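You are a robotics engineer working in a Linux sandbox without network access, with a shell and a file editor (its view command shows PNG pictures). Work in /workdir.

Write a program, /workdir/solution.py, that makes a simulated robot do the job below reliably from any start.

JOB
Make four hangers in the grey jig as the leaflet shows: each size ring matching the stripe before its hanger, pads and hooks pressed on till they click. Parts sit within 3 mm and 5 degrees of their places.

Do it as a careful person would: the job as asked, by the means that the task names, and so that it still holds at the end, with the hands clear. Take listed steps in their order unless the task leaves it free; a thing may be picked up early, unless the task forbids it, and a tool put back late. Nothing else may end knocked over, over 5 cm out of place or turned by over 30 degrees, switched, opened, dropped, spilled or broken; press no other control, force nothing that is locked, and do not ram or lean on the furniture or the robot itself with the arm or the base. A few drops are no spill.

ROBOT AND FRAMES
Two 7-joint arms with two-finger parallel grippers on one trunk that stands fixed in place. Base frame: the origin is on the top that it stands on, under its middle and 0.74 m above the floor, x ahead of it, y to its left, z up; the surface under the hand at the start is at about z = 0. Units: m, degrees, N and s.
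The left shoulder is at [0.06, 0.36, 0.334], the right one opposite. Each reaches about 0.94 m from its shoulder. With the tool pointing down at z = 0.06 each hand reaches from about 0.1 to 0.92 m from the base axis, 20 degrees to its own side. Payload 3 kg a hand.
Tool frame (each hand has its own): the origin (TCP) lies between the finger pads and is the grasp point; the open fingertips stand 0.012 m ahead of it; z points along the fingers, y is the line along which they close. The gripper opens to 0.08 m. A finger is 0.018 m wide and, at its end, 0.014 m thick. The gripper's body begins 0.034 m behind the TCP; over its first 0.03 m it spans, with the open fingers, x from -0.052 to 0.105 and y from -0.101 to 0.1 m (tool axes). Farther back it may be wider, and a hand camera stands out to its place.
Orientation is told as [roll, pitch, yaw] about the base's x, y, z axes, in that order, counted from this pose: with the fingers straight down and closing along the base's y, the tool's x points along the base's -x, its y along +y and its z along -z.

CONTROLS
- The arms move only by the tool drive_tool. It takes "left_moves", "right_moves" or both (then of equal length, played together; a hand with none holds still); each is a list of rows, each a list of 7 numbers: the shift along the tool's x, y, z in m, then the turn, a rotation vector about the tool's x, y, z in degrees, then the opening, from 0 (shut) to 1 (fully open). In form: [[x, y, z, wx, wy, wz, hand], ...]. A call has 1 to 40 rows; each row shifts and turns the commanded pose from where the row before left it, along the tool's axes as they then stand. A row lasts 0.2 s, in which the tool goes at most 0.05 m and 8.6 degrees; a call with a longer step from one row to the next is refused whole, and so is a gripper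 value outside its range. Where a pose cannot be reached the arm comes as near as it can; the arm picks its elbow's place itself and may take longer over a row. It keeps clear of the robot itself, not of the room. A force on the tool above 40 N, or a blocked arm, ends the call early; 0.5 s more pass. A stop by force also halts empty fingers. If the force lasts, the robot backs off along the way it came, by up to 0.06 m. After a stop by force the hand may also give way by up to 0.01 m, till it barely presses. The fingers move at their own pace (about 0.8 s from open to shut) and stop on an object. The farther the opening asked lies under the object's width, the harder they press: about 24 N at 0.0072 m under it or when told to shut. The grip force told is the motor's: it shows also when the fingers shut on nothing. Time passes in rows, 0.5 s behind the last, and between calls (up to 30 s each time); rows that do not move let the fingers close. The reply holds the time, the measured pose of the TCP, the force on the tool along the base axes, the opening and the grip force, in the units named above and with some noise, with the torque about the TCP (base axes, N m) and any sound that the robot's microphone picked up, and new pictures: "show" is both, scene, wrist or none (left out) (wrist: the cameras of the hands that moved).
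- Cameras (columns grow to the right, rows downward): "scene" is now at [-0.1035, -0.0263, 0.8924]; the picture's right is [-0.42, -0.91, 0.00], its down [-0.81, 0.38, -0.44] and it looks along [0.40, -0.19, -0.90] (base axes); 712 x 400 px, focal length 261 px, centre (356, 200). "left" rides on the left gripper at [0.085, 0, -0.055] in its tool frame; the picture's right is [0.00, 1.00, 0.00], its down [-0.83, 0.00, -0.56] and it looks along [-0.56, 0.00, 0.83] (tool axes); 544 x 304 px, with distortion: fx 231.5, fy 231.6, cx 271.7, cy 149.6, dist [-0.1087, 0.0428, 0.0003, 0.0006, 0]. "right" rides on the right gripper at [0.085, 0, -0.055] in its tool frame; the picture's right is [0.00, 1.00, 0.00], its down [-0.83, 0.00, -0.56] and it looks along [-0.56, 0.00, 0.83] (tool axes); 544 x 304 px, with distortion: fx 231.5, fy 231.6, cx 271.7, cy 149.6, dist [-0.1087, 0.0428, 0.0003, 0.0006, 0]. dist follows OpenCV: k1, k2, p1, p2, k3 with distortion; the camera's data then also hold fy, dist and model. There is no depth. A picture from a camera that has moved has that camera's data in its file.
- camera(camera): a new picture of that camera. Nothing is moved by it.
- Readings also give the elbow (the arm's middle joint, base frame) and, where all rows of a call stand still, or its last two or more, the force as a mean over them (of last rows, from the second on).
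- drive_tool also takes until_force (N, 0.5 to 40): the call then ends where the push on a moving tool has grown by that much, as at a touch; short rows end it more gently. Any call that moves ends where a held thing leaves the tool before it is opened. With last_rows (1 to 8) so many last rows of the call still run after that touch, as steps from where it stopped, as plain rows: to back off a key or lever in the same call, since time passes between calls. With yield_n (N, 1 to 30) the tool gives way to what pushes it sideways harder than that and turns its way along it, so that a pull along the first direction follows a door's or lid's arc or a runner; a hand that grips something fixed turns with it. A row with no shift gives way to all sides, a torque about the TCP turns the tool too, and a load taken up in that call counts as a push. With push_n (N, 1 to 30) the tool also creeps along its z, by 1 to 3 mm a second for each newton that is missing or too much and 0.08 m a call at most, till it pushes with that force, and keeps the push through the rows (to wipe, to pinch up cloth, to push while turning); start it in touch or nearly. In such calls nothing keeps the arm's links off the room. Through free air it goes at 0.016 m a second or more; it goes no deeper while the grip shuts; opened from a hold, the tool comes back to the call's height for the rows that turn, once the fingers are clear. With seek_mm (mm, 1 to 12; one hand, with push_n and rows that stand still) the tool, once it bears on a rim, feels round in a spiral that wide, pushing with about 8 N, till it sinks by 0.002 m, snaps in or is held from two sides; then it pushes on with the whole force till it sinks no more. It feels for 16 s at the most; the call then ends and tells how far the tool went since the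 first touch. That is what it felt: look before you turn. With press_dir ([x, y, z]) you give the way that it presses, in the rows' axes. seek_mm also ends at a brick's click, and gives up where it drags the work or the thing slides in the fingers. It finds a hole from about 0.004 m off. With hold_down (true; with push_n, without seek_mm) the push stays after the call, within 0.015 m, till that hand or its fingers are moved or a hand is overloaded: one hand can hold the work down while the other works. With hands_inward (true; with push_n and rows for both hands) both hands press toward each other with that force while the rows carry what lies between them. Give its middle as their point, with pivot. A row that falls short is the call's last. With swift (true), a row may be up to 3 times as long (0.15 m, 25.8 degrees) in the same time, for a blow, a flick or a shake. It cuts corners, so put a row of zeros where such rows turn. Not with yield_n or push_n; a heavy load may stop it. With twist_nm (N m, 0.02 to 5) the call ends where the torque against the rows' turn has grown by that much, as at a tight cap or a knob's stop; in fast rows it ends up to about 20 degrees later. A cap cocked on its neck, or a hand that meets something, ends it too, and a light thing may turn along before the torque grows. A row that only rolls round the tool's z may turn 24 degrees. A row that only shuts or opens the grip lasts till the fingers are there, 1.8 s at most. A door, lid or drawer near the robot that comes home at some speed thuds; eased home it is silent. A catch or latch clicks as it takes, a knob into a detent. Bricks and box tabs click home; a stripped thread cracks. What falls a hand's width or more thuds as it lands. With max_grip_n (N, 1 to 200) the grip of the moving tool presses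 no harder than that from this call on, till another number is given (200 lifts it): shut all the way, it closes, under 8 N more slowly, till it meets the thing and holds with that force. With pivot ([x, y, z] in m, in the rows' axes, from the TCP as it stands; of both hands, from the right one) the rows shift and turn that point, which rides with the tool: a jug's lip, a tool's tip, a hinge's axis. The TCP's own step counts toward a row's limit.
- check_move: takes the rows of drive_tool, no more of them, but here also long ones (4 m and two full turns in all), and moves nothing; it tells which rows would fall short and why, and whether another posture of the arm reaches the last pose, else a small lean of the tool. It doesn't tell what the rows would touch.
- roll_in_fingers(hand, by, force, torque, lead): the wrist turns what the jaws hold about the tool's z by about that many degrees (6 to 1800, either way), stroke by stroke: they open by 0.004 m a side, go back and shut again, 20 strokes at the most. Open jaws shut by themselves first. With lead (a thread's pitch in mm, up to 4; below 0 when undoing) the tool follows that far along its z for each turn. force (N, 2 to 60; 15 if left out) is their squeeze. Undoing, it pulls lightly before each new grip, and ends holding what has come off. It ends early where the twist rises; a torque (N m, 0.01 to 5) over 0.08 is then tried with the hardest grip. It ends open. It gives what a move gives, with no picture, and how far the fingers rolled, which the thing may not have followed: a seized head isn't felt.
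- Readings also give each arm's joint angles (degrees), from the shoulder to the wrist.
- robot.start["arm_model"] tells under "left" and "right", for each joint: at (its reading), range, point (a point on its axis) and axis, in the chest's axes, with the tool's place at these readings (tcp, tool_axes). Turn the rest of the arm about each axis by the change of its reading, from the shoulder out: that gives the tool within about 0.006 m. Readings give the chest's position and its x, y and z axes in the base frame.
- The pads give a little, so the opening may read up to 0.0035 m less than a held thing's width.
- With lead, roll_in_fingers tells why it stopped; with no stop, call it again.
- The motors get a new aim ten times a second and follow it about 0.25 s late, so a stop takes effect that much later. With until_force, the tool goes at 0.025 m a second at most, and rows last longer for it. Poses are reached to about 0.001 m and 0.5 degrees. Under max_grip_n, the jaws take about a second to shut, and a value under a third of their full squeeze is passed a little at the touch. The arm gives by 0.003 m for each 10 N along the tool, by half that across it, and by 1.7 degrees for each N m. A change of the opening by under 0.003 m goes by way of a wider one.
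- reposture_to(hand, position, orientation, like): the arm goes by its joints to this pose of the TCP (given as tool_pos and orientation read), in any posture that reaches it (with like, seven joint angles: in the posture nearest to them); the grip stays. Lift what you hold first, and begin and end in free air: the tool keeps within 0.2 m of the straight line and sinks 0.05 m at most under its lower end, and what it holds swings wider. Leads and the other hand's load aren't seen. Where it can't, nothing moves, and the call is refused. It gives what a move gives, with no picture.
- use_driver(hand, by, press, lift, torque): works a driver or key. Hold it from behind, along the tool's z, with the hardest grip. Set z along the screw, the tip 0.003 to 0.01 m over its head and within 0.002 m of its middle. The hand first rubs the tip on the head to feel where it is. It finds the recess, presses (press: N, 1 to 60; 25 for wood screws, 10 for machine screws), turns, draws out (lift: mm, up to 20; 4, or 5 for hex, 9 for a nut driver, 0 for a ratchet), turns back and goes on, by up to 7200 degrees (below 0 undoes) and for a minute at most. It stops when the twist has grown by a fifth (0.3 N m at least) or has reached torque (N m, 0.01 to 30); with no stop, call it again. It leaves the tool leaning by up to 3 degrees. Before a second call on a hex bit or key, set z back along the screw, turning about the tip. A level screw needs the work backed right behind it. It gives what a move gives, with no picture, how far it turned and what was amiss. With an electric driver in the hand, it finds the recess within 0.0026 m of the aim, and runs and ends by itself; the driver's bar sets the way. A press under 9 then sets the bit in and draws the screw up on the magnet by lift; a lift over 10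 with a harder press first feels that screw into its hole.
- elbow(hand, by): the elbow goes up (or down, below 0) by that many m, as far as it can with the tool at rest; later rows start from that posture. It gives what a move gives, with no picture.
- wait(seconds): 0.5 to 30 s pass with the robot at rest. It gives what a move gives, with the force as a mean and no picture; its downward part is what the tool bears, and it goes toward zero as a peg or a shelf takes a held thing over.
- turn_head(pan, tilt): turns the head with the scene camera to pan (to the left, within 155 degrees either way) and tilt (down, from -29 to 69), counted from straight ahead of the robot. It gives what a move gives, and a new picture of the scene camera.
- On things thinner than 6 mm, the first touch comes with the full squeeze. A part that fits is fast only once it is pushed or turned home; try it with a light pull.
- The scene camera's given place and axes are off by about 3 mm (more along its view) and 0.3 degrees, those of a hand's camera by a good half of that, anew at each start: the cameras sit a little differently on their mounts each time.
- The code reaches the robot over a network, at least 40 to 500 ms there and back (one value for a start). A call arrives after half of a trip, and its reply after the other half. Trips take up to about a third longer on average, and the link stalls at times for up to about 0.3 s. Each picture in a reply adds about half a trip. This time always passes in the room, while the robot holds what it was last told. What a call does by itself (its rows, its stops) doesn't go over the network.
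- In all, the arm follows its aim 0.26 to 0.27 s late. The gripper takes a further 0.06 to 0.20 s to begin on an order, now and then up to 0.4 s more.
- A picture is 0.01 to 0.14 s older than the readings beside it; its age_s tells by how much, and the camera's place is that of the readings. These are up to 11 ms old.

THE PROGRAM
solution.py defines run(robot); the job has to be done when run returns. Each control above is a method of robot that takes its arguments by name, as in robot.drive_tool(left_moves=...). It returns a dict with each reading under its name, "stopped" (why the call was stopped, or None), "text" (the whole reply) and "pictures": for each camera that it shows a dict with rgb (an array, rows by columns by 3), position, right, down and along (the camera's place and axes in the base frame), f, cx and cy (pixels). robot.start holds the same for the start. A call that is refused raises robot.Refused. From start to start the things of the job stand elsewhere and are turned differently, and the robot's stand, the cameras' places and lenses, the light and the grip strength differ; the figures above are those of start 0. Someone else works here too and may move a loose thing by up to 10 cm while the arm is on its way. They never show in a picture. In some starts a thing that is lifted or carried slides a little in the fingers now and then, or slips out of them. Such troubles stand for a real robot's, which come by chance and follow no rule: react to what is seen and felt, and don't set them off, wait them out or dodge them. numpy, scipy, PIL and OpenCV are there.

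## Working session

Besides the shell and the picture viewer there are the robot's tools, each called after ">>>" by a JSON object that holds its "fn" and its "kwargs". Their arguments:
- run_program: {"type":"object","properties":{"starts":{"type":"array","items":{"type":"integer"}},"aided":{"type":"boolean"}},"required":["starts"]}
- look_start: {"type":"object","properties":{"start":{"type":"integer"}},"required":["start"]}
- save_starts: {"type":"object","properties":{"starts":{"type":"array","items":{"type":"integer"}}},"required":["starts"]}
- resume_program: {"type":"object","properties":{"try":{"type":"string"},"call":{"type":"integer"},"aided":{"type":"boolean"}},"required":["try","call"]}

Start 0 reads:
time_s: 0.0
left_tool_pos: [0.5579, -0.0759, 0.3238]
left_orientation: [0.0, 0.0, 0.1]
left_wrist_force: [0.0, 0.6, -0.4]
left_moment: [0.02, -0.01, 0.02]
left_width: 0.0801
left_gripper_force: 0.1
left_joint angles: [39.0, 20.4, 2.6, 92.1, -1.0, 67.5, 41.8]
left_elbow: [0.2035, 0.236, 0.6026]
right_tool_pos: [0.3993, -0.5402, 0.2699]
right_orientation: [0.0, 0.0, 0.0]
right_wrist_force: [-0.1, 0.4, 0.0]
right_moment: [0.0, 0.01, -0.03]
right_width: 0.08
right_gripper_force: 0.0
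right_joint angles: [-30.0, -24.0, 2.0, 153.3, 1.1, 50.7, -28.9]
right_elbow: [0.0165, -0.3316, 0.6579]
chest position: [0.0, 0.0002, 0.3342]
chest axes: [[1.0, 0.0004, 0.0], [-0.0004, 1.0, 0.0], [0.0, 0.0, 1.0]]
head pan, tilt: [-24.9, 63.7]
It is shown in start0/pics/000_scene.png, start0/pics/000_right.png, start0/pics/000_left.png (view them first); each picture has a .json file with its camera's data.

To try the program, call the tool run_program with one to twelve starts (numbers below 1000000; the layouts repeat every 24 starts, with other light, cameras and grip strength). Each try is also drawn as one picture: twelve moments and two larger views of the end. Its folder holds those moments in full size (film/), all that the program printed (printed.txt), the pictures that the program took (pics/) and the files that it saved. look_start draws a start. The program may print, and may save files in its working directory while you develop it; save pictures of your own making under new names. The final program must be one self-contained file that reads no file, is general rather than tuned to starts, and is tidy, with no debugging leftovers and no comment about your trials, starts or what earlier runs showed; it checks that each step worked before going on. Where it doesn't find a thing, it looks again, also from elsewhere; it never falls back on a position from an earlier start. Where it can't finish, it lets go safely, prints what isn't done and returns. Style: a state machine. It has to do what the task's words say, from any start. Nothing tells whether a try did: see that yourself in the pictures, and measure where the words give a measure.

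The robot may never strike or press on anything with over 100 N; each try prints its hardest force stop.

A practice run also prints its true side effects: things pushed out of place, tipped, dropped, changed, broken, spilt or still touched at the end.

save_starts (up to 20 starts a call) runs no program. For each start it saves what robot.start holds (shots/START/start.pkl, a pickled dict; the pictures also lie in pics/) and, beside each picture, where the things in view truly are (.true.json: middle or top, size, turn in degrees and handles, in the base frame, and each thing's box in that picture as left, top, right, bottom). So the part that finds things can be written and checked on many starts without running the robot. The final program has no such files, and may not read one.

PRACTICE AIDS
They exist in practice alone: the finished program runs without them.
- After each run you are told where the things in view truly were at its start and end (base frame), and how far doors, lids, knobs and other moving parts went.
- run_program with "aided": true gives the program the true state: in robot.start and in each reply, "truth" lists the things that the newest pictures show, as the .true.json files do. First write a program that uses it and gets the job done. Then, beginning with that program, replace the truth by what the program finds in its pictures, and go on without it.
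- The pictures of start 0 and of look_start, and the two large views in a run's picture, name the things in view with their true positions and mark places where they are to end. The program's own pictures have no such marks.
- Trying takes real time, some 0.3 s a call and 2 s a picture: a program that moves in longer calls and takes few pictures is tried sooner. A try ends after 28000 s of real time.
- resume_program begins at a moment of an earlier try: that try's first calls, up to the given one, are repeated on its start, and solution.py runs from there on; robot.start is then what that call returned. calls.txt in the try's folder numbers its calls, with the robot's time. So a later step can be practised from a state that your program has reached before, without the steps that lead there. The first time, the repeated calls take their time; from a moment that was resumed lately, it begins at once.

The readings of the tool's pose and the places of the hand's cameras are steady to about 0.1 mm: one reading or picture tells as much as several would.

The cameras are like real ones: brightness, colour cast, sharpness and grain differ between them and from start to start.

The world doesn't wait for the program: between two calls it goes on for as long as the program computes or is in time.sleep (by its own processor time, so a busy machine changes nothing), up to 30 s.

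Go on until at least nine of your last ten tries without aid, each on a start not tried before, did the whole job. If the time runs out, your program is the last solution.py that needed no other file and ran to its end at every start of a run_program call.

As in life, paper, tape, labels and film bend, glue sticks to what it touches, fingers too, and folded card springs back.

```bash
cd /workdir; ls -laR . | head -50; cat start0/pics/*.json; nproc; free -g; python -c "import cv2,sys; print(cv2.__version__, sys.version)"
```

```text
.:
total 16
drwxr-xr-x  4 agent agent 4096 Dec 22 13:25 .
drwxr-xr-x 22 root  root  4096 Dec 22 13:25 ..
drwxr-xr-x  2 agent agent 4096 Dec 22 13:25 pics
drwxr-xr-x  3 agent agent 4096 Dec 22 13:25 start0

./pics:
total 8
drwxr-xr-x 2 agent agent 4096 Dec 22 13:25 .
drwxr-xr-x 4 agent agent 4096 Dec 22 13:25 ..

./start0:
total 12
drwxr-xr-x 3 agent agent 4096 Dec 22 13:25 .
drwxr-xr-x 4 agent agent 4096 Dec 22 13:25 ..
drwxr-xr-x 2 agent agent 4096 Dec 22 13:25 pics

./start0/pics:
total 808
drwxr-xr-x 2 agent agent   4096 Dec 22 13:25 .
drwxr-xr-x 3 agent agent   4096 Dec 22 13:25 ..
-rw-r--r-- 1 agent agent    276 Jan  1  1970 000_left.json
-rw-r--r-- 1 agent agent 211279 Jan  1  1970 000_left.png
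-rw-r--r-- 1 agent agent    274 Jan  1  1970 000_right.json
-rw-r--r-- 1 agent agent 212191 Jan  1  1970 000_right.png
-rw-r--r-- 1 agent agent    201 Jan  1  1970 000_scene.json
-rw-r--r-- 1 agent agent 376875 Jan  1  1970 000_scene.png
{"position": [0.4723, -0.0759, 0.3798], "right": [-0.0017, 1.0, -0.0019], "down": [0.8272, 0.0026, 0.5619], "along": [0.5619, -0.0006, -0.8272], "f": 231.5, "cx": 271.7, "cy": 149.6, "fy": 231.6, "dist": [-0.1087, 0.0428, 0.0003, 0.0006, 0], "model": "radial", "age_s": 0.045}{"position": [0.3143, -0.5398, 0.3254], "right": [-0.0019, 1.0, -0.0021], "down": [0.8271, 0.0028, 0.562], "along": [0.562, -0.0007, -0.8271], "f": 231.5, "cx": 271.7, "cy": 149.6, "fy": 231.6, "dist": [-0.1087, 0.0428, 0.0003, 0.0006, 0], "model": "radial", "age_s": 0.021}{"position": [-0.1035, -0.0263, 0.8924], "right": [-0.4214, -0.9069, 0.0], "down": [-0.8128, 0.3777, -0.4435], "along": [0.4021, -0.1869, -0.8963], "f": 261.3, "cx": 356.0, "cy": 200.0, "age_s": 0.045}2
               total        used        free      shared  buff/cache   available
Mem:               3           0           3           0           0           3
Swap:              0           0           0
4.12.0 3.13.15 (main, Aug  5 2026, 12:25:43) [GCC 15.3.0]
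```

View /workdir/start0/pics/000_scene.png

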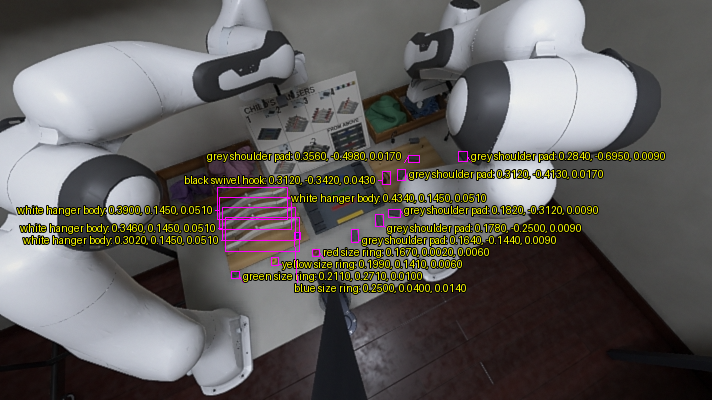

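View /workdir/start0/pics/000_right.png

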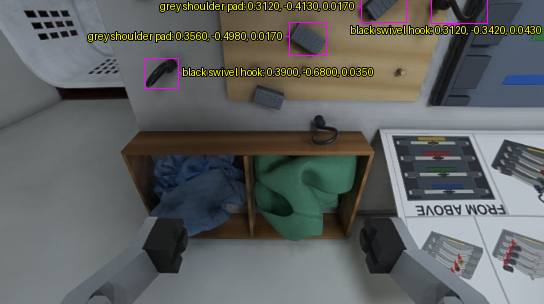

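View /workdir/start0/pics/000_left.png

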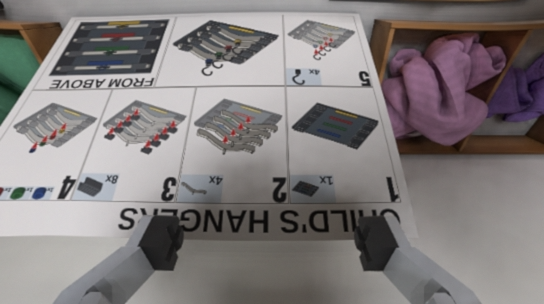

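>>> {"fn": "save_starts", "kwargs": {"starts": [0,1,2,3,4,5,6,7,8,9,10,11]}}

```text
shots/0: start.pkl, pics/000_scene.true.json, pics/000_right.true.json, pics/000_left.true.json
shots/1: start.pkl, pics/000_scene.true.json, pics/000_right.true.json, pics/000_left.true.json
shots/2: start.pkl, pics/000_scene.true.json, pics/000_right.true.json, pics/000_left.true.json
shots/3: start.pkl, pics/000_scene.true.json, pics/000_right.true.json, pics/000_left.true.json
shots/4: start.pkl, pics/000_scene.true.json, pics/000_right.true.json, pics/000_left.true.json
shots/5: start.pkl, pics/000_scene.true.json, pics/000_right.true.json, pics/000_left.true.json
shots/6: start.pkl, pics/000_scene.true.json, pics/000_right.true.json, pics/000_left.true.json
shots/7: start.pkl, pics/000_scene.true.json, pics/000_right.true.json, pics/000_left.true.json
shots/8: start.pkl, pics/000_scene.true.json, pics/000_right.true.json, pics/000_left.true.json
shots/9: start.pkl, pics/000_scene.true.json, pics/000_right.true.json, pics/000_left.true.json
shots/10: start.pkl, pics/000_scene.true.json, pics/000_right.true.json, pics/000_left.true.json
shots/11: start.pkl, pics/000_scene.true.json, pics/000_right.true.json, pics/000_left.true.json
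```

>>> {"fn": "look_start", "kwargs": {"start": 1}}

```text
time_s: 0.0
left_tool_pos: [0.5522, 0.3823, 0.2739]
left_orientation: [0.0, 0.0, 0.0]
left_wrist_force: [-0.4, -0.1, -0.3]
left_moment: [0.01, 0.02, 0.01]
left_width: 0.0799
left_gripper_force: 0.1
left_joint angles: [-2.7, -5.2, 0.1, 133.8, 0.0, 51.4, -2.6]
left_elbow: [0.1138, 0.3628, 0.6558]
right_tool_pos: [0.4823, -0.0515, 0.3072]
right_orientation: [0.0, 0.0, 0.0]
right_wrist_force: [-0.1, 0.8, 0.8]
right_moment: [0.02, 0.03, 0.01]
right_width: 0.0798
right_gripper_force: 0.1
right_joint angles: [32.1, -2.7, 3.9, 125.5, 0.2, 57.1, 35.9]
right_elbow: [0.1131, -0.3192, 0.6573]
chest position: [-0.0001, -0.0002, 0.3339]
chest axes: [[1.0, 0.0004, 0.0], [-0.0004, 1.0, 0.0], [0.0, 0.0, 1.0]]
head pan, tilt: [18.0, 64.8]
pictures: runs/002_start1/pics/000_scene.png, runs/002_start1/pics/000_right.png, runs/002_start1/pics/000_left.png
```

```bash
cd /workdir; cat shots/0/pics/000_scene.true.json; echo; cat shots/0/pics/000_right.true.json; echo; cat shots/0/pics/000_left.true.json; python -c "
import pickle
d=pickle.load(open('shots/0/start.pkl','rb'))
for k,v in d.items():
    if k!='pictures': print(repr(k),v)
for k,v in d['pictures'].items(): print(k,{a:(b if a!='rgb' else b.shape) for a,b in v.items()})
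"
```

```text
{"time_s": 0.0, "things": [{"name": "white hanger body", "centre": [0.302, 0.145, 0.051], "size": [0.26, 0.012, 0.086], "yaw": -90.0, "tilt": 0, "foot_top_z": [0.008, 0.094], "box": [225, 217, 299, 251]}, {"name": "yellow size ring", "centre": [0.199, 0.141, 0.006], "size": [0.022, 0.022, 0.012], "yaw": -90.0, "tilt": 0, "foot_top_z": [0.0, 0.012], "box": [271, 257, 278, 265]}, {"name": "white hanger body", "centre": [0.346, 0.145, 0.051], "size": [0.26, 0.012, 0.086], "yaw": -90.0, "tilt": 0, "foot_top_z": [0.008, 0.094], "box": [222, 207, 295, 240]}, {"name": "red size ring", "centre": [0.167, 0.002, 0.006], "size": [0.022, 0.022, 0.012], "yaw": 124.0, "tilt": 0, "foot_top_z": [0.0, 0.012], "box": [312, 249, 319, 256]}, {"name": "white hanger body", "centre": [0.39, 0.145, 0.051], "size": [0.26, 0.012, 0.086], "yaw": -90.0, "tilt": 0, "foot_top_z": [0.008, 0.094], "box": [219, 197, 291, 229]}, {"name": "green size ring", "centre": [0.211, 0.271, 0.01], "size": [0.022, 0.022, 0.012], "yaw": 31.0, "tilt": 27, "foot_top_z": [-0.002, 0.022], "box": [231, 271, 239, 278]}, {"name": "white hanger body", "centre": [0.434, 0.145, 0.051], "size": [0.26, 0.012, 0.086], "yaw": -90.0, "tilt": 0, "foot_top_z": [0.008, 0.094], "box": [217, 187, 287, 219]}, {"name": "blue size ring", "centre": [0.25, 0.04, 0.014], "size": [0.022, 0.022, 0.012], "yaw": 93.0, "tilt": 0, "foot_top_z": [0.008, 0.02], "box": [294, 232, 300, 239]}, {"name": "grey shoulder pad", "centre": [0.178, -0.25, 0.009], "size": [0.04, 0.021, 0.018], "yaw": -15.0, "tilt": 0, "foot_top_z": [0.0, 0.018], "box": [375, 214, 383, 226]}, {"name": "black swivel hook", "centre": [0.312, -0.342, 0.043], "size": [0.041, 0.016, 0.07], "yaw": 19.0, "tilt": 0, "foot_top_z": [0.008, 0.078], "box": [382, 171, 390, 184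]}, {"name": "grey shoulder pad", "centre": [0.284, -0.695, 0.009], "size": [0.04, 0.021, 0.018], "yaw": 0.0, "tilt": 0, "foot_top_z": [0.0, 0.018], "box": [458, 151, 467, 161]}, {"name": "grey shoulder pad", "centre": [0.164, -0.144, 0.009], "size": [0.04, 0.021, 0.018], "yaw": -17.0, "tilt": 0, "foot_top_z": [0.0, 0.018], "box": [351, 229, 358, 242]}, {"name": "black swivel hook", "centre": [0.39, -0.68, 0.035], "size": [0.041, 0.016, 0.07], "yaw": -46.0, "tilt": 0, "foot_top_z": [0.0, 0.07]}, {"name": "grey shoulder pad", "centre": [0.356, -0.498, 0.017], "size": [0.04, 0.021, 0.018], "yaw": 60.0, "tilt": 0, "foot_top_z": [0.008, 0.026], "box": [408, 155, 419, 162]}, {"name": "grey shoulder pad", "centre": [0.182, -0.312, 0.009], "size": [0.04, 0.021, 0.018], "yaw": 52.0, "tilt": 0, "foot_top_z": [0.0, 0.018], "box": [388, 209, 400, 217]}, {"name": "grey shoulder pad", "centre": [0.312, -0.413, 0.017], "size": [0.04, 0.021, 0.018], "yaw": -44.0, "tilt": 0, "foot_top_z": [0.008, 0.026], "box": [397, 169, 405, 180]}]}
{"time_s": 0.0, "things": [{"name": "white hanger body", "centre": [0.302, 0.145, 0.051], "size": [0.26, 0.012, 0.086], "yaw": -90.0, "tilt": 0, "foot_top_z": [0.008, 0.094]}, {"name": "yellow size ring", "centre": [0.199, 0.141, 0.006], "size": [0.022, 0.022, 0.012], "yaw": -90.0, "tilt": 0, "foot_top_z": [0.0, 0.012]}, {"name": "white hanger body", "centre": [0.346, 0.145, 0.051], "size": [0.26, 0.012, 0.086], "yaw": -90.0, "tilt": 0, "foot_top_z": [0.008, 0.094]}, {"name": "red size ring", "centre": [0.167, 0.002, 0.006], "size": [0.022, 0.022, 0.012], "yaw": 124.0, "tilt": 0, "foot_top_z": [0.0, 0.012]}, {"name": "white hanger body", "centre": [0.39, 0.145, 0.051], "size": [0.26, 0.012, 0.086], "yaw": -90.0, "tilt": 0, "foot_top_z": [0.008, 0.094]}, {"name":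 "green size ring", "centre": [0.211, 0.271, 0.01], "size": [0.022, 0.022, 0.012], "yaw": 31.0, "tilt": 27, "foot_top_z": [-0.002, 0.022]}, {"name": "white hanger body", "centre": [0.434, 0.145, 0.051], "size": [0.26, 0.012, 0.086], "yaw": -90.0, "tilt": 0, "foot_top_z": [0.008, 0.094]}, {"name": "blue size ring", "centre": [0.25, 0.04, 0.014], "size": [0.022, 0.022, 0.012], "yaw": 93.0, "tilt": 0, "foot_top_z": [0.008, 0.02]}, {"name": "grey shoulder pad", "centre": [0.178, -0.25, 0.009], "size": [0.04, 0.021, 0.018], "yaw": -15.0, "tilt": 0, "foot_top_z": [0.0, 0.018]}, {"name": "black swivel hook", "centre": [0.312, -0.342, 0.043], "size": [0.041, 0.016, 0.07], "yaw": 19.0, "tilt": 0, "foot_top_z": [0.008, 0.078], "box": [431, -6, 487, 23]}, {"name": "grey shoulder pad", "centre": [0.284, -0.695, 0.009], "size": [0.04, 0.021, 0.018], "yaw": 0.0, "tilt": 0, "foot_top_z": [0.0, 0.018]}, {"name": "grey shoulder pad", "centre": [0.164, -0.144, 0.009], "size": [0.04, 0.021, 0.018], "yaw": -17.0, "tilt": 0, "foot_top_z": [0.0, 0.018]}, {"name": "black swivel hook", "centre": [0.39, -0.68, 0.035], "size": [0.041, 0.016, 0.07], "yaw": -46.0, "tilt": 0, "foot_top_z": [0.0, 0.07], "box": [145, 58, 178, 88]}, {"name": "grey shoulder pad", "centre": [0.356, -0.498, 0.017], "size": [0.04, 0.021, 0.018], "yaw": 60.0, "tilt": 0, "foot_top_z": [0.008, 0.026], "box": [289, 22, 326, 55]}, {"name": "grey shoulder pad", "centre": [0.182, -0.312, 0.009], "size": [0.04, 0.021, 0.018], "yaw": 52.0, "tilt": 0, "foot_top_z": [0.0, 0.018]}, {"name": "grey shoulder pad", "centre": [0.312, -0.413, 0.017], "size": [0.04, 0.021, 0.018], "yaw": -44.0, "tilt": 0, "foot_top_z": [0.008, 0.026], "box": [361, -8, 406, 22]}]}
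{"time_s": 0.0, "things": [{"name": "white hanger body", "centre": [0.302, 0.145, 0.051], "size": [0.26, 0.012, 0.086], "yaw": -90.0, "tilt": 0, "foot_top_z": [0.008, 0.094]}, {"name": "yellow size ring", "centre": [0.199, 0.141, 0.006], "size": [0.022, 0.022, 0.012], "yaw": -90.0, "tilt": 0, "foot_top_z": [0.0, 0.012]}, {"name": "white hanger body", "centre": [0.346, 0.145, 0.051], "size": [0.26, 0.012, 0.086], "yaw": -90.0, "tilt": 0, "foot_top_z": [0.008, 0.094]}, {"name": "red size ring", "centre": [0.167, 0.002, 0.006], "size": [0.022, 0.022, 0.012], "yaw": 124.0, "tilt": 0, "foot_top_z": [0.0, 0.012]}, {"name": "white hanger body", "centre": [0.39, 0.145, 0.051], "size": [0.26, 0.012, 0.086], "yaw": -90.0, "tilt": 0, "foot_top_z": [0.008, 0.094]}, {"name": "green size ring", "centre": [0.211, 0.271, 0.01], "size": [0.022, 0.022, 0.012], "yaw": 31.0, "tilt": 27, "foot_top_z": [-0.002, 0.022]}, {"name": "white hanger body", "centre": [0.434, 0.145, 0.051], "size": [0.26, 0.012, 0.086], "yaw": -90.0, "tilt": 0, "foot_top_z": [0.008, 0.094]}, {"name": "blue size ring", "centre": [0.25, 0.04, 0.014], "size": [0.022, 0.022, 0.012], "yaw": 93.0, "tilt": 0, "foot_top_z": [0.008, 0.02]}, {"name": "grey shoulder pad", "centre": [0.178, -0.25, 0.009], "size": [0.04, 0.021, 0.018], "yaw": -15.0, "tilt": 0, "foot_top_z": [0.0, 0.018]}, {"name": "black swivel hook", "centre": [0.312, -0.342, 0.043], "size": [0.041, 0.016, 0.07], "yaw": 19.0, "tilt": 0, "foot_top_z": [0.008, 0.078]}, {"name": "grey shoulder pad", "centre": [0.284, -0.695, 0.009], "size": [0.04, 0.021, 0.018], "yaw": 0.0, "tilt": 0, "foot_top_z": [0.0, 0.018]}, {"name": "grey shoulder pad", "centre": [0.164, -0.144, 0.009], "size": [0.04, 0.021, 0.018], "yaw": -17.0, "tilt": 0, "foot_top_z": [0.0, 0.018]}, {"name":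 "black swivel hook", "centre": [0.39, -0.68, 0.035], "size": [0.041, 0.016, 0.07], "yaw": -46.0, "tilt": 0, "foot_top_z": [0.0, 0.07]}, {"name": "grey shoulder pad", "centre": [0.356, -0.498, 0.017], "size": [0.04, 0.021, 0.018], "yaw": 60.0, "tilt": 0, "foot_top_z": [0.008, 0.026]}, {"name": "grey shoulder pad", "centre": [0.182, -0.312, 0.009], "size": [0.04, 0.021, 0.018], "yaw": 52.0, "tilt": 0, "foot_top_z": [0.0, 0.018]}, {"name": "grey shoulder pad", "centre": [0.312, -0.413, 0.017], "size": [0.04, 0.021, 0.018], "yaw": -44.0, "tilt": 0, "foot_top_z": [0.008, 0.026]}]}'stopped' None
'text' time_s: 0.0
left_tool_pos: [0.5579, -0.0759, 0.3238]
left_orientation: [0.0, 0.0, 0.1]
left_wrist_force: [0.0, 0.6, -0.4]
left_moment: [0.02, -0.01, 0.02]
left_width: 0.0801
left_gripper_force: 0.1
left_joint angles: [39.0, 20.4, 2.6, 92.1, -1.0, 67.5, 41.8]
left_elbow: [0.2035, 0.236, 0.6026]
right_tool_pos: [0.3993, -0.5402, 0.2699]
right_orientation: [0.0, 0.0, 0.0]
right_wrist_force: [-0.1, 0.4, 0.0]
right_moment: [0.0, 0.01, -0.03]
right_width: 0.08
right_gripper_force: 0.0
right_joint angles: [-30.0, -24.0, 2.0, 153.3, 1.1, 50.7, -28.9]
right_elbow: [0.0165, -0.3316, 0.6579]
chest position: [0.0, 0.0002, 0.3342]
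chest axes: [[1.0, 0.0004, 0.0], [-0.0004, 1.0, 0.0], [0.0, 0.0, 1.0]]
head pan, tilt: [-24.9, 63.7]
'time_s' 0.0
'left_tool_pos' [0.5579, -0.0759, 0.3238]
'left_orientation' [0.0, 0.0, 0.1]
'left_wrist_force' [0.0, 0.6, -0.4]
'left_moment' [0.02, -0.01, 0.02]
'left_width' 0.0801
'left_gripper_force' 0.1
'left_joint angles' [39.0, 20.4, 2.6, 92.1, -1.0, 67.5, 41.8]
'left_elbow' [0.2035, 0.236, 0.6026]
'right_tool_pos' [0.3993, -0.5402, 0.2699]
'right_orientation' [0.0, 0.0, 0.0]
'right_wrist_force' [-0.1, 0.4, 0.0]
'right_moment' [0.0, 0.01, -0.03]
'right_width' 0.08
'right_gripper_force' 0.0
'right_joint angles' [-30.0, -24.0, 2.0, 153.3, 1.1, 50.7, -28.9]
'right_elbow' [0.0165, -0.3316, 0.6579]
'chest position' [0.0, 0.0002, 0.3342]
'chest axes' [[1.0, 0.0004, 0.0], [-0.0004, 1.0, 0.0], [0.0, 0.0, 1.0]]
'head pan, tilt' [-24.9, 63.7]
'arm_model' {'left': {'at': [38.96, 20.4, 2.63, 92.1, -0.99, 67.53, 41.83], 'range': [[-164.0, 164.0], [-99.0, 99.0], [-164.0, 164.0], [6.0, 174.0], [-164.0, 164.0], [-33.0, 179.0], [-209.0, 119.0]], 'point': [[0.06, 0.36, 0.0], [0.06, 0.36, 0.0], [0.1457, 0.2907, 0.2962], [0.2033, 0.2392, 0.2675], [0.4923, -0.0172, 0.1969], [0.4923, -0.0172, 0.1969], [0.5579, -0.0759, 0.0899]], 'axis': [[0.0, 0.0, -1.0], [0.6288, 0.7776, 0.0], [-0.2711, 0.2192, -0.9373], [0.6615, 0.7498, -0.016], [-0.6888, 0.6159, 0.3823], [0.6665, 0.7455, 0.0], [0.0, 0.0, 1.0]], 'slides': [False, False, False, False, False, False, False], 'tcp': [0.5579, -0.0759, -0.0101], 'tool_axes': [[-1.0, -0.0005, 0.0], [-0.0005, 1.0, 0.0], [0.0, 0.0, -1.0]]}, 'right': {'at': [-30.02, -24.05, 2.02, 153.34, 1.06, 50.7, -28.87], 'range': [[-164.0, 164.0], [-99.0, 99.0], [-164.0, 164.0], [6.0, 174.0], [-164.0, 164.0], [-33.0, 179.0], [-209.0, 119.0]], 'point': [[0.06, -0.36, 0.0], [0.06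, -0.36, 0.0], [-0.0515, -0.2956, 0.2886], [0.0151, -0.3307, 0.3222], [0.3219, -0.498, 0.1428], [0.3219, -0.498, 0.1428], [0.399, -0.5404, 0.0358]], 'axis': [[0.0, 0.0, 1.0], [0.5002, 0.8659, 0.0], [-0.3529, 0.2038, 0.9132], [0.4721, 0.8814, -0.0143], [0.6778, -0.3734, -0.6334], [0.4825, 0.8759, 0.0], [0.0, 0.0001, -1.0]], 'slides': [False, False, False, False, False, False, False], 'tcp': [0.399, -0.5404, -0.0642], 'tool_axes': [[-1.0, -0.0004, 0.0], [-0.0004, 1.0, 0.0001], [0.0, 0.0001, -1.0]]}}
scene {'position': array([-0.1035, -0.0263,  0.8924]), 'right': array([-0.4214, -0.9069,  0.    ]), 'down': array([-0.8128,  0.3777, -0.4435]), 'along': array([ 0.4021, -0.1869, -0.8963]), 'f': 261.3, 'cx': 356.0, 'cy': 200.0, 'age_s': 0.045, 'rgb': (400, 712, 3)}
right {'position': array([ 0.3143, -0.5398,  0.3254]), 'right': array([-0.0019,  1.    , -0.0021]), 'down': array([0.8271, 0.0028, 0.562 ]), 'along': array([ 5.620e-01, -7.000e-04, -8.271e-01]), 'f': 231.5, 'cx': 271.7, 'cy': 149.6, 'fy': 231.6, 'dist': array([-0.1087,  0.0428,  0.0003,  0.0006,  0.    ]), 'model': 'radial', 'age_s': 0.021, 'rgb': (304, 544, 3)}
left {'position': array([ 0.4723, -0.0759,  0.3798]), 'right': array([-0.0017,  1.    , -0.0019]), 'down': array([0.8272, 0.0026, 0.5619]), 'along': array([ 5.619e-01, -6.000e-04, -8.272e-01]), 'f': 231.5, 'cx': 271.7, 'cy': 149.6, 'fy': 231.6, 'dist': array([-0.1087,  0.0428,  0.0003,  0.0006,  0.    ]), 'model': 'radial', 'age_s': 0.045, 'rgb': (304, 544, 3)}
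```

View /workdir/runs/002_start1/pics/000_scene.png

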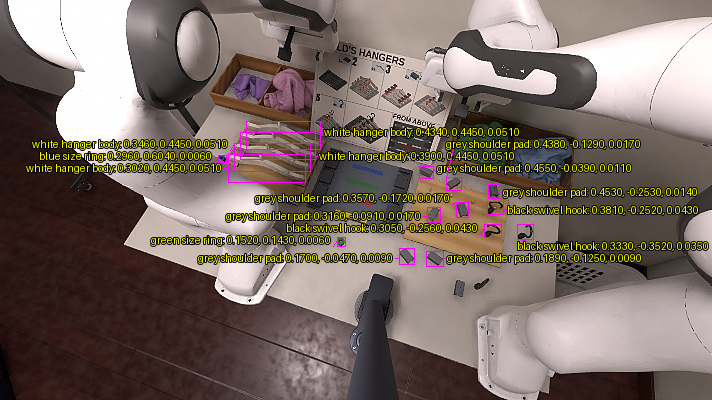

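View /workdir/runs/002_start1/pics/000_right.png

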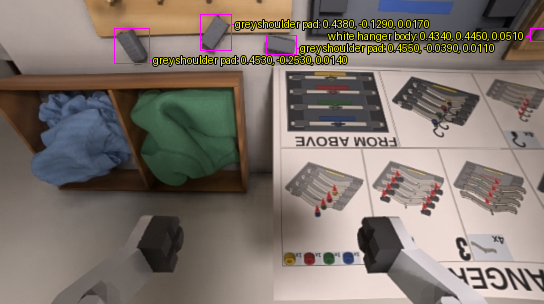

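View /workdir/runs/002_start1/pics/000_left.png

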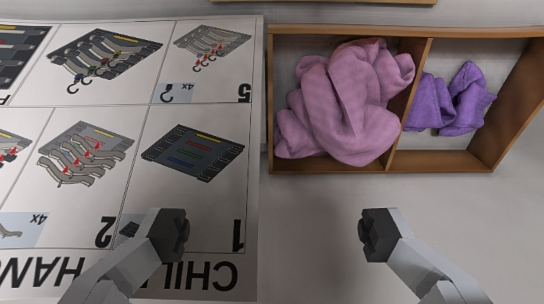

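```bash
cd /workdir; mkdir -p v; cat > tools_truth.py <<'E'
import json,sys,pickle
for s in sys.argv[1:]:
    t=json.load(open(f'shots/{s}/pics/000_scene.true.json'))['things']
    d=pickle.load(open(f'shots/{s}/start.pkl','rb'))
    print('== start',s,d['left_tool_pos'],d['right_tool_pos'],d['head pan, tilt'], d['chest position'])
    for a in sorted(t,key=lambda a:a['name'][-4:]):
        print('  ',a['name'],a['centre'],a['size'],a['yaw'],a['tilt'],a['foot_top_z'],{k:v for k,v in a.items() if k not in('name','centre','size','yaw','tilt','foot_top_z','box')})
E
python tools_truth.py 1 2 3 4 5 6
python -c "
import pickle,cv2,numpy as np
for k in range(3):
  ims=[]
  for s in range(4*k,4*k+4):
    d=pickle.load(open(f'shots/{s}/start.pkl','rb'))
    ims.append(d['pictures']['scene']['rgb'][:,:,::-1])
  cv2.imwrite(f'v/sc{k}.png',np.vstack([np.hstack(ims[:2]),np.hstack(ims[2:])]))
"
```

```text
== start 1 [0.5522, 0.3823, 0.2739] [0.4823, -0.0515, 0.3072] [18.0, 64.8] [-0.0001, -0.0002, 0.3339]
   grey shoulder pad [0.357, -0.172, 0.017] [0.04, 0.021, 0.018] 29.0 0 [0.008, 0.026] {}
   grey shoulder pad [0.453, -0.253, 0.014] [0.04, 0.021, 0.018] 12.0 14 [0.0, 0.028] {}
   grey shoulder pad [0.316, -0.091, 0.017] [0.04, 0.021, 0.018] -17.0 0 [0.008, 0.026] {}
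   grey shoulder pad [0.189, -0.125, 0.009] [0.04, 0.021, 0.018] 71.0 0 [0.0, 0.018] {}
   grey shoulder pad [0.17, -0.047, 0.009] [0.04, 0.021, 0.018] -124.0 0 [0.0, 0.018] {}
   grey shoulder pad [0.455, -0.039, 0.011] [0.04, 0.021, 0.018] -101.0 90 [0.0, 0.021] {}
   grey shoulder pad [0.438, -0.129, 0.017] [0.04, 0.021, 0.018] -40.0 0 [0.008, 0.026] {}
   white hanger body [0.302, 0.445, 0.051] [0.26, 0.012, 0.086] -90.0 0 [0.008, 0.094] {}
   white hanger body [0.346, 0.445, 0.051] [0.26, 0.012, 0.086] -90.0 0 [0.008, 0.094] {}
   white hanger body [0.39, 0.445, 0.051] [0.26, 0.012, 0.086] -90.0 0 [0.008, 0.094] {}
   white hanger body [0.434, 0.445, 0.051] [0.26, 0.012, 0.086] -90.0 0 [0.008, 0.094] {}
   black swivel hook [0.333, -0.352, 0.035] [0.041, 0.016, 0.07] -165.0 0 [0.0, 0.07] {}
   black swivel hook [0.305, -0.256, 0.043] [0.041, 0.016, 0.07] -112.0 0 [0.008, 0.078] {}
   black swivel hook [0.381, -0.252, 0.043] [0.041, 0.016, 0.07] 85.0 0 [0.008, 0.078] {}
   green size ring [0.152, 0.143, 0.006] [0.022, 0.022, 0.012] 102.0 0 [0.0, 0.012] {}
   blue size ring [0.296, 0.604, 0.006] [0.022, 0.022, 0.012] 8.0 0 [0.0, 0.012] {}
== start 2 [0.5559, -0.0674, 0.2862] [0.388, -0.4751, 0.2786] [-15.2, 61.3] [0.0, 0.0001, 0.3341]
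   grey shoulder pad [0.137, -0.198, 0.009] [0.04, 0.021, 0.018] -41.0 0 [0.0, 0.018] {}
   grey shoulder pad [0.37, -0.43, 0.017] [0.04, 0.021, 0.018] 130.0 0 [0.008, 0.026] {}
   grey shoulder pad [0.47, -0.568, 0.009] [0.04, 0.021, 0.018] 94.0 0 [0.0, 0.018] {}
   grey shoulder pad [0.444, -0.416, 0.016] [0.04, 0.021, 0.018] 50.0 22 [0.0, 0.032] {}
   grey shoulder pad [0.382, -0.66, 0.009] [0.04, 0.021, 0.018] -169.0 0 [0.0, 0.018] {}
   grey shoulder pad [0.282, -0.489, 0.017] [0.04, 0.021, 0.018] -118.0 0 [0.008, 0.026] {}
   white hanger body [0.302, 0.145, 0.051] [0.26, 0.012, 0.086] -90.0 0 [0.008, 0.094] {}
   white hanger body [0.346, 0.145, 0.051] [0.26, 0.012, 0.086] -90.0 0 [0.008, 0.094] {}
   white hanger body [0.39, 0.145, 0.051] [0.26, 0.012, 0.086] -90.0 0 [0.008, 0.094] {}
   white hanger body [0.434, 0.145, 0.051] [0.26, 0.012, 0.086] -90.0 0 [0.008, 0.094] {}
   black swivel hook [0.381, -0.331, 0.043] [0.041, 0.016, 0.07] -147.0 0 [0.008, 0.078] {}
   black swivel hook [0.274, -0.672, 0.035] [0.041, 0.016, 0.07] 31.0 0 [0.0, 0.07] {}
   yellow size ring [0.292, 0.305, 0.006] [0.022, 0.022, 0.012] 55.0 0 [0.0, 0.012] {}
   red size ring [0.481, 0.183, 0.006] [0.022, 0.022, 0.012] -140.0 0 [0.0, 0.012] {}
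   green size ring [0.163, 0.054, 0.006] [0.022, 0.022, 0.012] 26.0 0 [0.0, 0.012] {}
   blue size ring [0.241, 0.227, 0.014] [0.022, 0.022, 0.012] -81.0 0 [0.008, 0.02] {}
== start 3 [0.5373, -0.0178, 0.3114] [0.4251, -0.5255, 0.35] [-22.0, 63.2] [0.0002, -0.0001, 0.334]
   grey shoulder pad [0.303, -0.534, 0.017] [0.04, 0.021, 0.018] -179.0 0 [0.008, 0.026] {}
   grey shoulder pad [0.143, -0.21, 0.009] [0.04, 0.021, 0.018] 139.0 0 [0.0, 0.018] {}
   grey shoulder pad [0.332, -0.374, 0.017] [0.04, 0.021, 0.018] 63.0 0 [0.008, 0.026] {}
   grey shoulder pad [0.447, -0.439, 0.015] [0.04, 0.021, 0.018] 130.0 19 [0.0, 0.03] {}
   white hanger body [0.302, 0.145, 0.051] [0.26, 0.012, 0.086] -90.0 0 [0.008, 0.094] {}
   white hanger body [0.346, 0.145, 0.051] [0.26, 0.012, 0.086] -90.0 0 [0.008, 0.094] {}
   white hanger body [0.39, 0.145, 0.051] [0.26, 0.012, 0.086] -90.0 0 [0.008, 0.094] {}
   white hanger body [0.434, 0.145, 0.051] [0.26, 0.012, 0.086] -90.0 0 [0.008, 0.094] {}
   black swivel hook [0.277, -0.645, 0.006] [0.041, 0.016, 0.07] 160.0 96 [-0.006, 0.018] {}
   black swivel hook [0.484, -0.575, 0.035] [0.041, 0.016, 0.07] 89.0 0 [0.0, 0.07] {}
   black swivel hook [0.33, -0.487, 0.043] [0.041, 0.016, 0.07] 92.0 0 [0.008, 0.078] {}
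   black swivel hook [0.434, -0.569, 0.043] [0.041, 0.016, 0.07] 44.0 0 [0.008, 0.078] {}
   yellow size ring [0.468, 0.157, 0.014] [0.022, 0.022, 0.012] -86.0 0 [0.008, 0.02] {}
   red size ring [0.194, 0.067, 0.006] [0.022, 0.022, 0.012] -67.0 0 [0.0, 0.012] {}
   green size ring [0.182, -0.123, 0.006] [0.022, 0.022, 0.012] 152.0 0 [0.0, 0.012] {}
   blue size ring [0.144, 0.146, 0.006] [0.022, 0.022, 0.012] -22.0 0 [0.0, 0.012] {}
== start 4 [0.5567, -0.0612, 0.2737] [0.3318, -0.4653, 0.3242] [-26.6, 62.8] [-0.0001, 0.0001, 0.3341]
   grey shoulder pad [0.182, -0.238, 0.009] [0.04, 0.021, 0.018] -46.0 0 [0.0, 0.018] {}
   grey shoulder pad [0.448, -0.57, 0.012] [0.04, 0.021, 0.018] -103.0 26 [0.0, 0.025] {}
   grey shoulder pad [0.371, -0.604, 0.017] [0.04, 0.021, 0.018] 135.0 0 [0.008, 0.026] {}
   grey shoulder pad [0.29, -0.51, 0.017] [0.04, 0.021, 0.018] -123.0 0 [0.008, 0.026] {}
   grey shoulder pad [0.42, -0.443, 0.017] [0.04, 0.021, 0.018] -16.0 0 [0.008, 0.026] {}
   grey shoulder pad [0.327, -0.677, 0.009] [0.04, 0.021, 0.018] 13.0 0 [0.0, 0.018] {}
   white hanger body [0.302, 0.145, 0.051] [0.26, 0.012, 0.086] -90.0 0 [0.008, 0.094] {}
   white hanger body [0.346, 0.145, 0.051] [0.26, 0.012, 0.086] -90.0 0 [0.008, 0.094] {}
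   white hanger body [0.39, 0.145, 0.051] [0.26, 0.012, 0.086] -90.0 0 [0.008, 0.094] {}
   white hanger body [0.434, 0.145, 0.051] [0.26, 0.012, 0.086] -90.0 0 [0.008, 0.094] {}
   black swivel hook [0.356, -0.449, 0.043] [0.041, 0.016, 0.07] 114.0 0 [0.008, 0.078] {}
   black swivel hook [0.438, -0.335, 0.043] [0.041, 0.016, 0.07] -108.0 0 [0.008, 0.078] {}
   yellow size ring [0.174, -0.003, 0.006] [0.022, 0.022, 0.012] 31.0 0 [0.0, 0.012] {}
   red size ring [0.094, 0.115, 0.006] [0.022, 0.022, 0.012] -38.0 0 [0.0, 0.012] {}
   green size ring [0.21, 0.19, 0.01] [0.022, 0.022, 0.012] -16.0 27 [-0.002, 0.022] {}
   blue size ring [0.135, 0.164, 0.006] [0.022, 0.022, 0.012] -26.0 0 [0.0, 0.012] {}
== start 5 [0.5224, 0.1568, 0.3244] [0.5379, -0.2998, 0.2709] [-0.4, 66.6] [0.0002, 0.0001, 0.3341]
   grey shoulder pad [0.359, -0.193, 0.017] [0.04, 0.021, 0.018] 66.0 0 [0.008, 0.026] {}
   grey shoulder pad [0.281, -0.475, 0.009] [0.04, 0.021, 0.018] 37.0 0 [0.0, 0.018] {}
   grey shoulder pad [0.25, -0.338, 0.017] [0.04, 0.021, 0.018] -3.0 0 [0.008, 0.026] {}
   grey shoulder pad [0.15, -0.164, 0.009] [0.04, 0.021, 0.018] 52.0 0 [0.0, 0.018] {}
   grey shoulder pad [0.35, -0.323, 0.017] [0.04, 0.021, 0.018] -10.0 0 [0.008, 0.026] {}
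   grey shoulder pad [0.338, -0.384, 0.017] [0.04, 0.021, 0.018] -110.0 0 [0.008, 0.026] {}
   grey shoulder pad [0.202, -0.259, 0.012] [0.04, 0.021, 0.018] 66.0 25 [0.0, 0.025] {}
   white hanger body [0.302, 0.345, 0.051] [0.26, 0.012, 0.086] -90.0 0 [0.008, 0.094] {}
   white hanger body [0.346, 0.345, 0.051] [0.26, 0.012, 0.086] -90.0 0 [0.008, 0.094] {}
   white hanger body [0.39, 0.345, 0.051] [0.26, 0.012, 0.086] -90.0 0 [0.008, 0.094] {}
   white hanger body [0.434, 0.345, 0.051] [0.26, 0.012, 0.086] -90.0 0 [0.008, 0.094] {}
   black swivel hook [0.083, -0.04, 0.035] [0.041, 0.016, 0.07] 130.0 0 [0.0, 0.07] {}
   black swivel hook [0.467, -0.233, 0.035] [0.041, 0.016, 0.07] -28.0 0 [0.0, 0.07] {}
   black swivel hook [0.425, -0.476, 0.035] [0.041, 0.016, 0.07] -53.0 0 [0.0, 0.07] {}
   yellow size ring [0.487, 0.355, 0.01] [0.022, 0.022, 0.012] -90.0 90 [-0.004, 0.025] {}
   blue size ring [0.243, 0.243, 0.014] [0.022, 0.022, 0.012] 93.0 0 [0.008, 0.02] {}
== start 6 [0.5646, 0.0006, 0.2946] [0.3965, -0.3939, 0.3107] [-15.9, 65.7] [-0.0, 0.0, 0.334]
   grey shoulder pad [0.348, -0.369, 0.017] [0.04, 0.021, 0.018] 61.0 0 [0.008, 0.026] {}
   grey shoulder pad [0.465, -0.54, 0.009] [0.04, 0.021, 0.018] -20.0 0 [0.0, 0.018] {}
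   grey shoulder pad [0.168, -0.34, 0.009] [0.04, 0.021, 0.018] 83.0 0 [0.0, 0.018] {}
   grey shoulder pad [0.213, -0.25, 0.012] [0.04, 0.021, 0.018] 102.0 26 [0.0, 0.025] {}
   grey shoulder pad [0.444, -0.254, 0.016] [0.04, 0.021, 0.018] -8.0 21 [0.0, 0.031] {}
   grey shoulder pad [0.362, -0.299, 0.017] [0.04, 0.021, 0.018] 92.0 0 [0.008, 0.026] {}
   grey shoulder pad [0.42, -0.355, 0.017] [0.04, 0.021, 0.018] -3.0 0 [0.008, 0.026] {}
   white hanger body [0.302, 0.245, 0.051] [0.26, 0.012, 0.086] -90.0 0 [0.008, 0.094] {}
   white hanger body [0.346, 0.245, 0.051] [0.26, 0.012, 0.086] -90.0 0 [0.008, 0.094] {}
   white hanger body [0.39, 0.245, 0.051] [0.26, 0.012, 0.086] -90.0 0 [0.008, 0.094] {}
   white hanger body [0.434, 0.245, 0.051] [0.26, 0.012, 0.086] -90.0 0 [0.008, 0.094] {}
   black swivel hook [0.174, -0.162, 0.035] [0.041, 0.016, 0.07] -72.0 0 [0.0, 0.07] {}
   yellow size ring [0.231, 0.403, 0.006] [0.022, 0.022, 0.012] -44.0 0 [0.0, 0.012] {}
   red size ring [0.213, 0.121, 0.011] [0.022, 0.022, 0.012] -85.0 31 [-0.001, 0.022] {}
   green size ring [0.163, 0.395, 0.006] [0.022, 0.022, 0.012] 68.0 0 [0.0, 0.012] {}
   blue size ring [0.168, 0.045, 0.006] [0.022, 0.022, 0.012] -14.0 0 [0.0, 0.012] {}
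```

View /workdir/v/sc0.png

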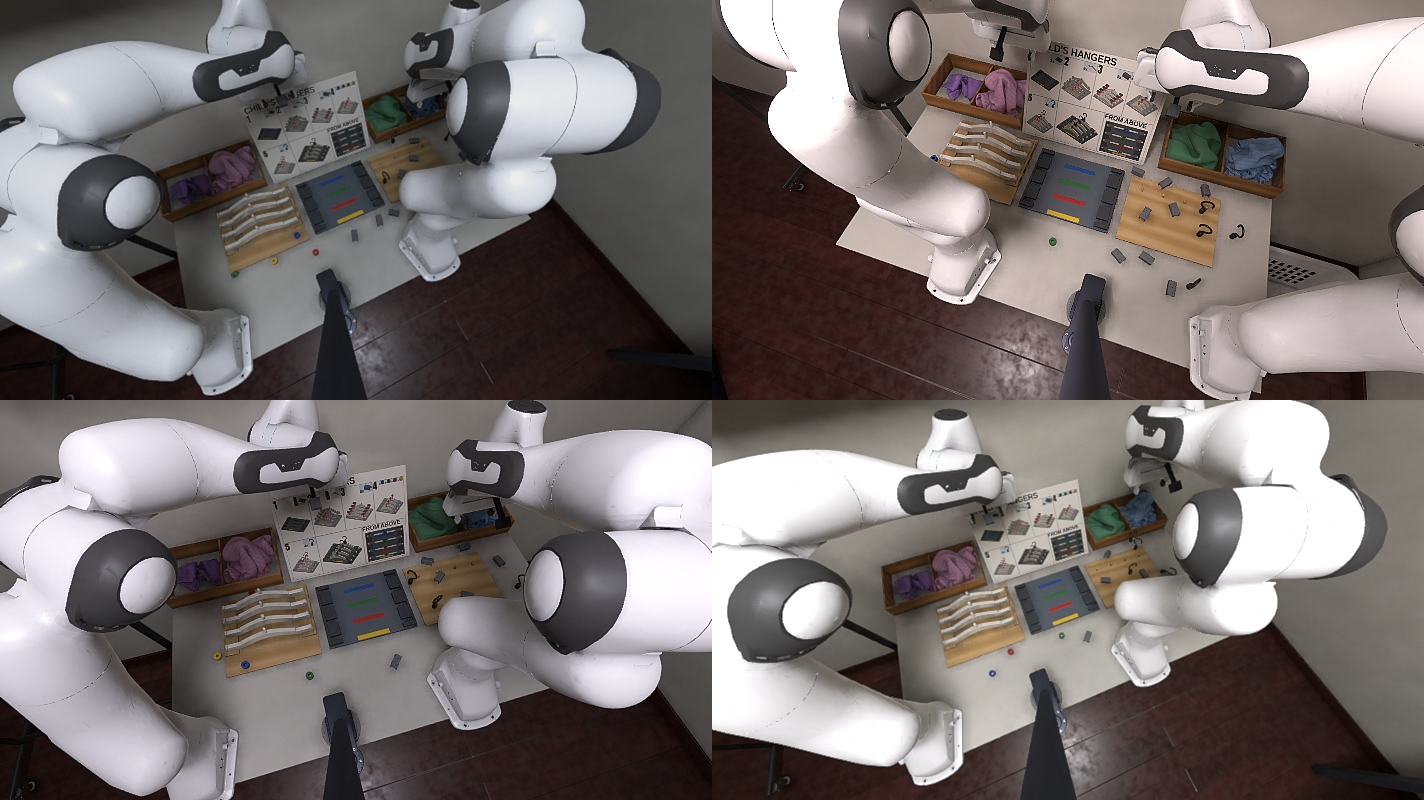

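View /workdir/v/sc1.png

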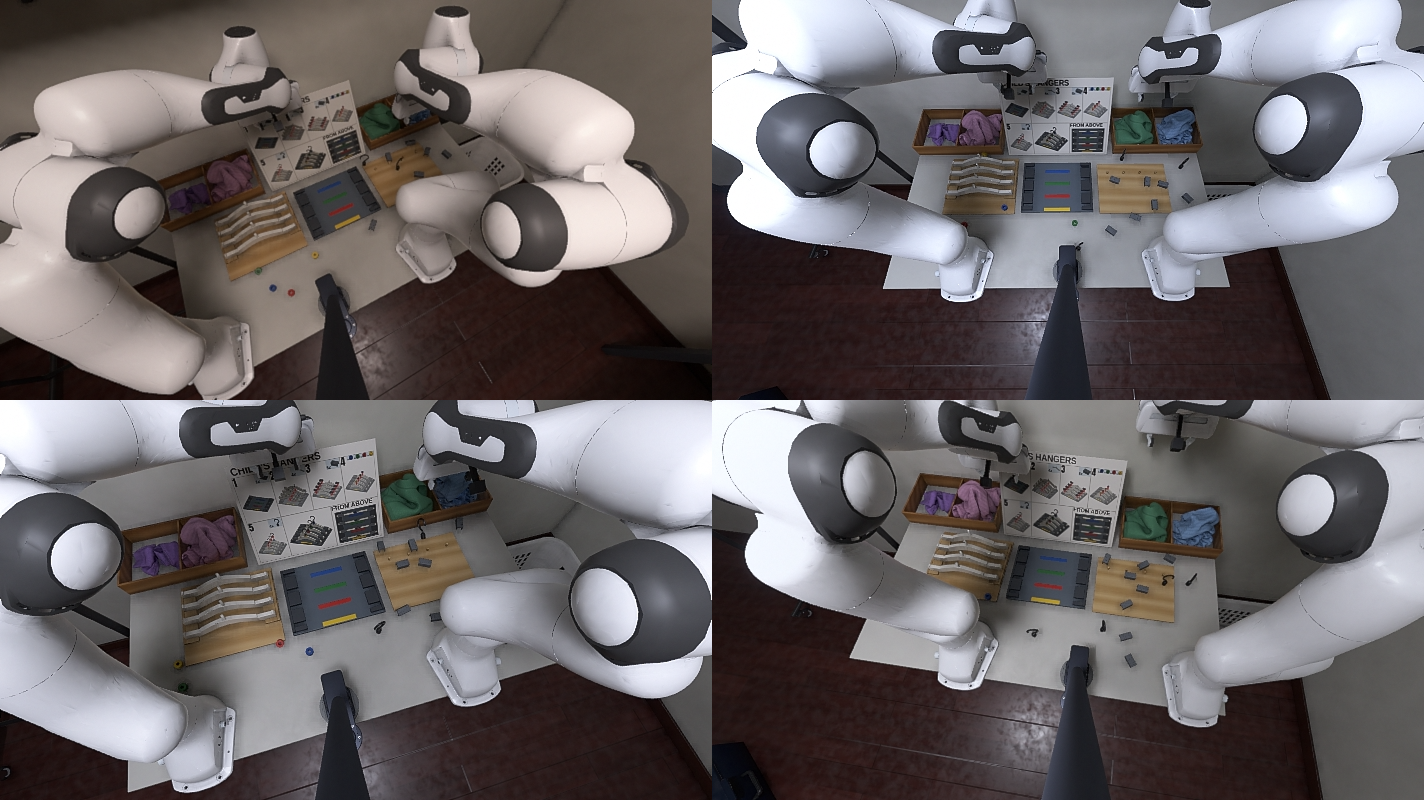

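>>> {"fn": "save_starts", "kwargs": {"starts": [12,13,14,15,16,17,18,19,20,21,22,23]}}

```text
shots/12: start.pkl, pics/000_scene.true.json, pics/000_right.true.json, pics/000_left.true.json
shots/13: start.pkl, pics/000_scene.true.json, pics/000_right.true.json, pics/000_left.true.json
shots/14: start.pkl, pics/000_scene.true.json, pics/000_right.true.json, pics/000_left.true.json
shots/15: start.pkl, pics/000_scene.true.json, pics/000_right.true.json, pics/000_left.true.json
shots/16: start.pkl, pics/000_scene.true.json, pics/000_right.true.json, pics/000_left.true.json
shots/17: start.pkl, pics/000_scene.true.json, pics/000_right.true.json, pics/000_left.true.json
shots/18: start.pkl, pics/000_scene.true.json, pics/000_right.true.json, pics/000_left.true.json
shots/19: start.pkl, pics/000_scene.true.json, pics/000_right.true.json, pics/000_left.true.json
shots/20: start.pkl, pics/000_scene.true.json, pics/000_right.true.json, pics/000_left.true.json
shots/21: start.pkl, pics/000_scene.true.json, pics/000_right.true.json, pics/000_left.true.json
shots/22: start.pkl, pics/000_scene.true.json, pics/000_right.true.json, pics/000_left.true.json
shots/23: start.pkl, pics/000_scene.true.json, pics/000_right.true.json, pics/000_left.true.json
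```

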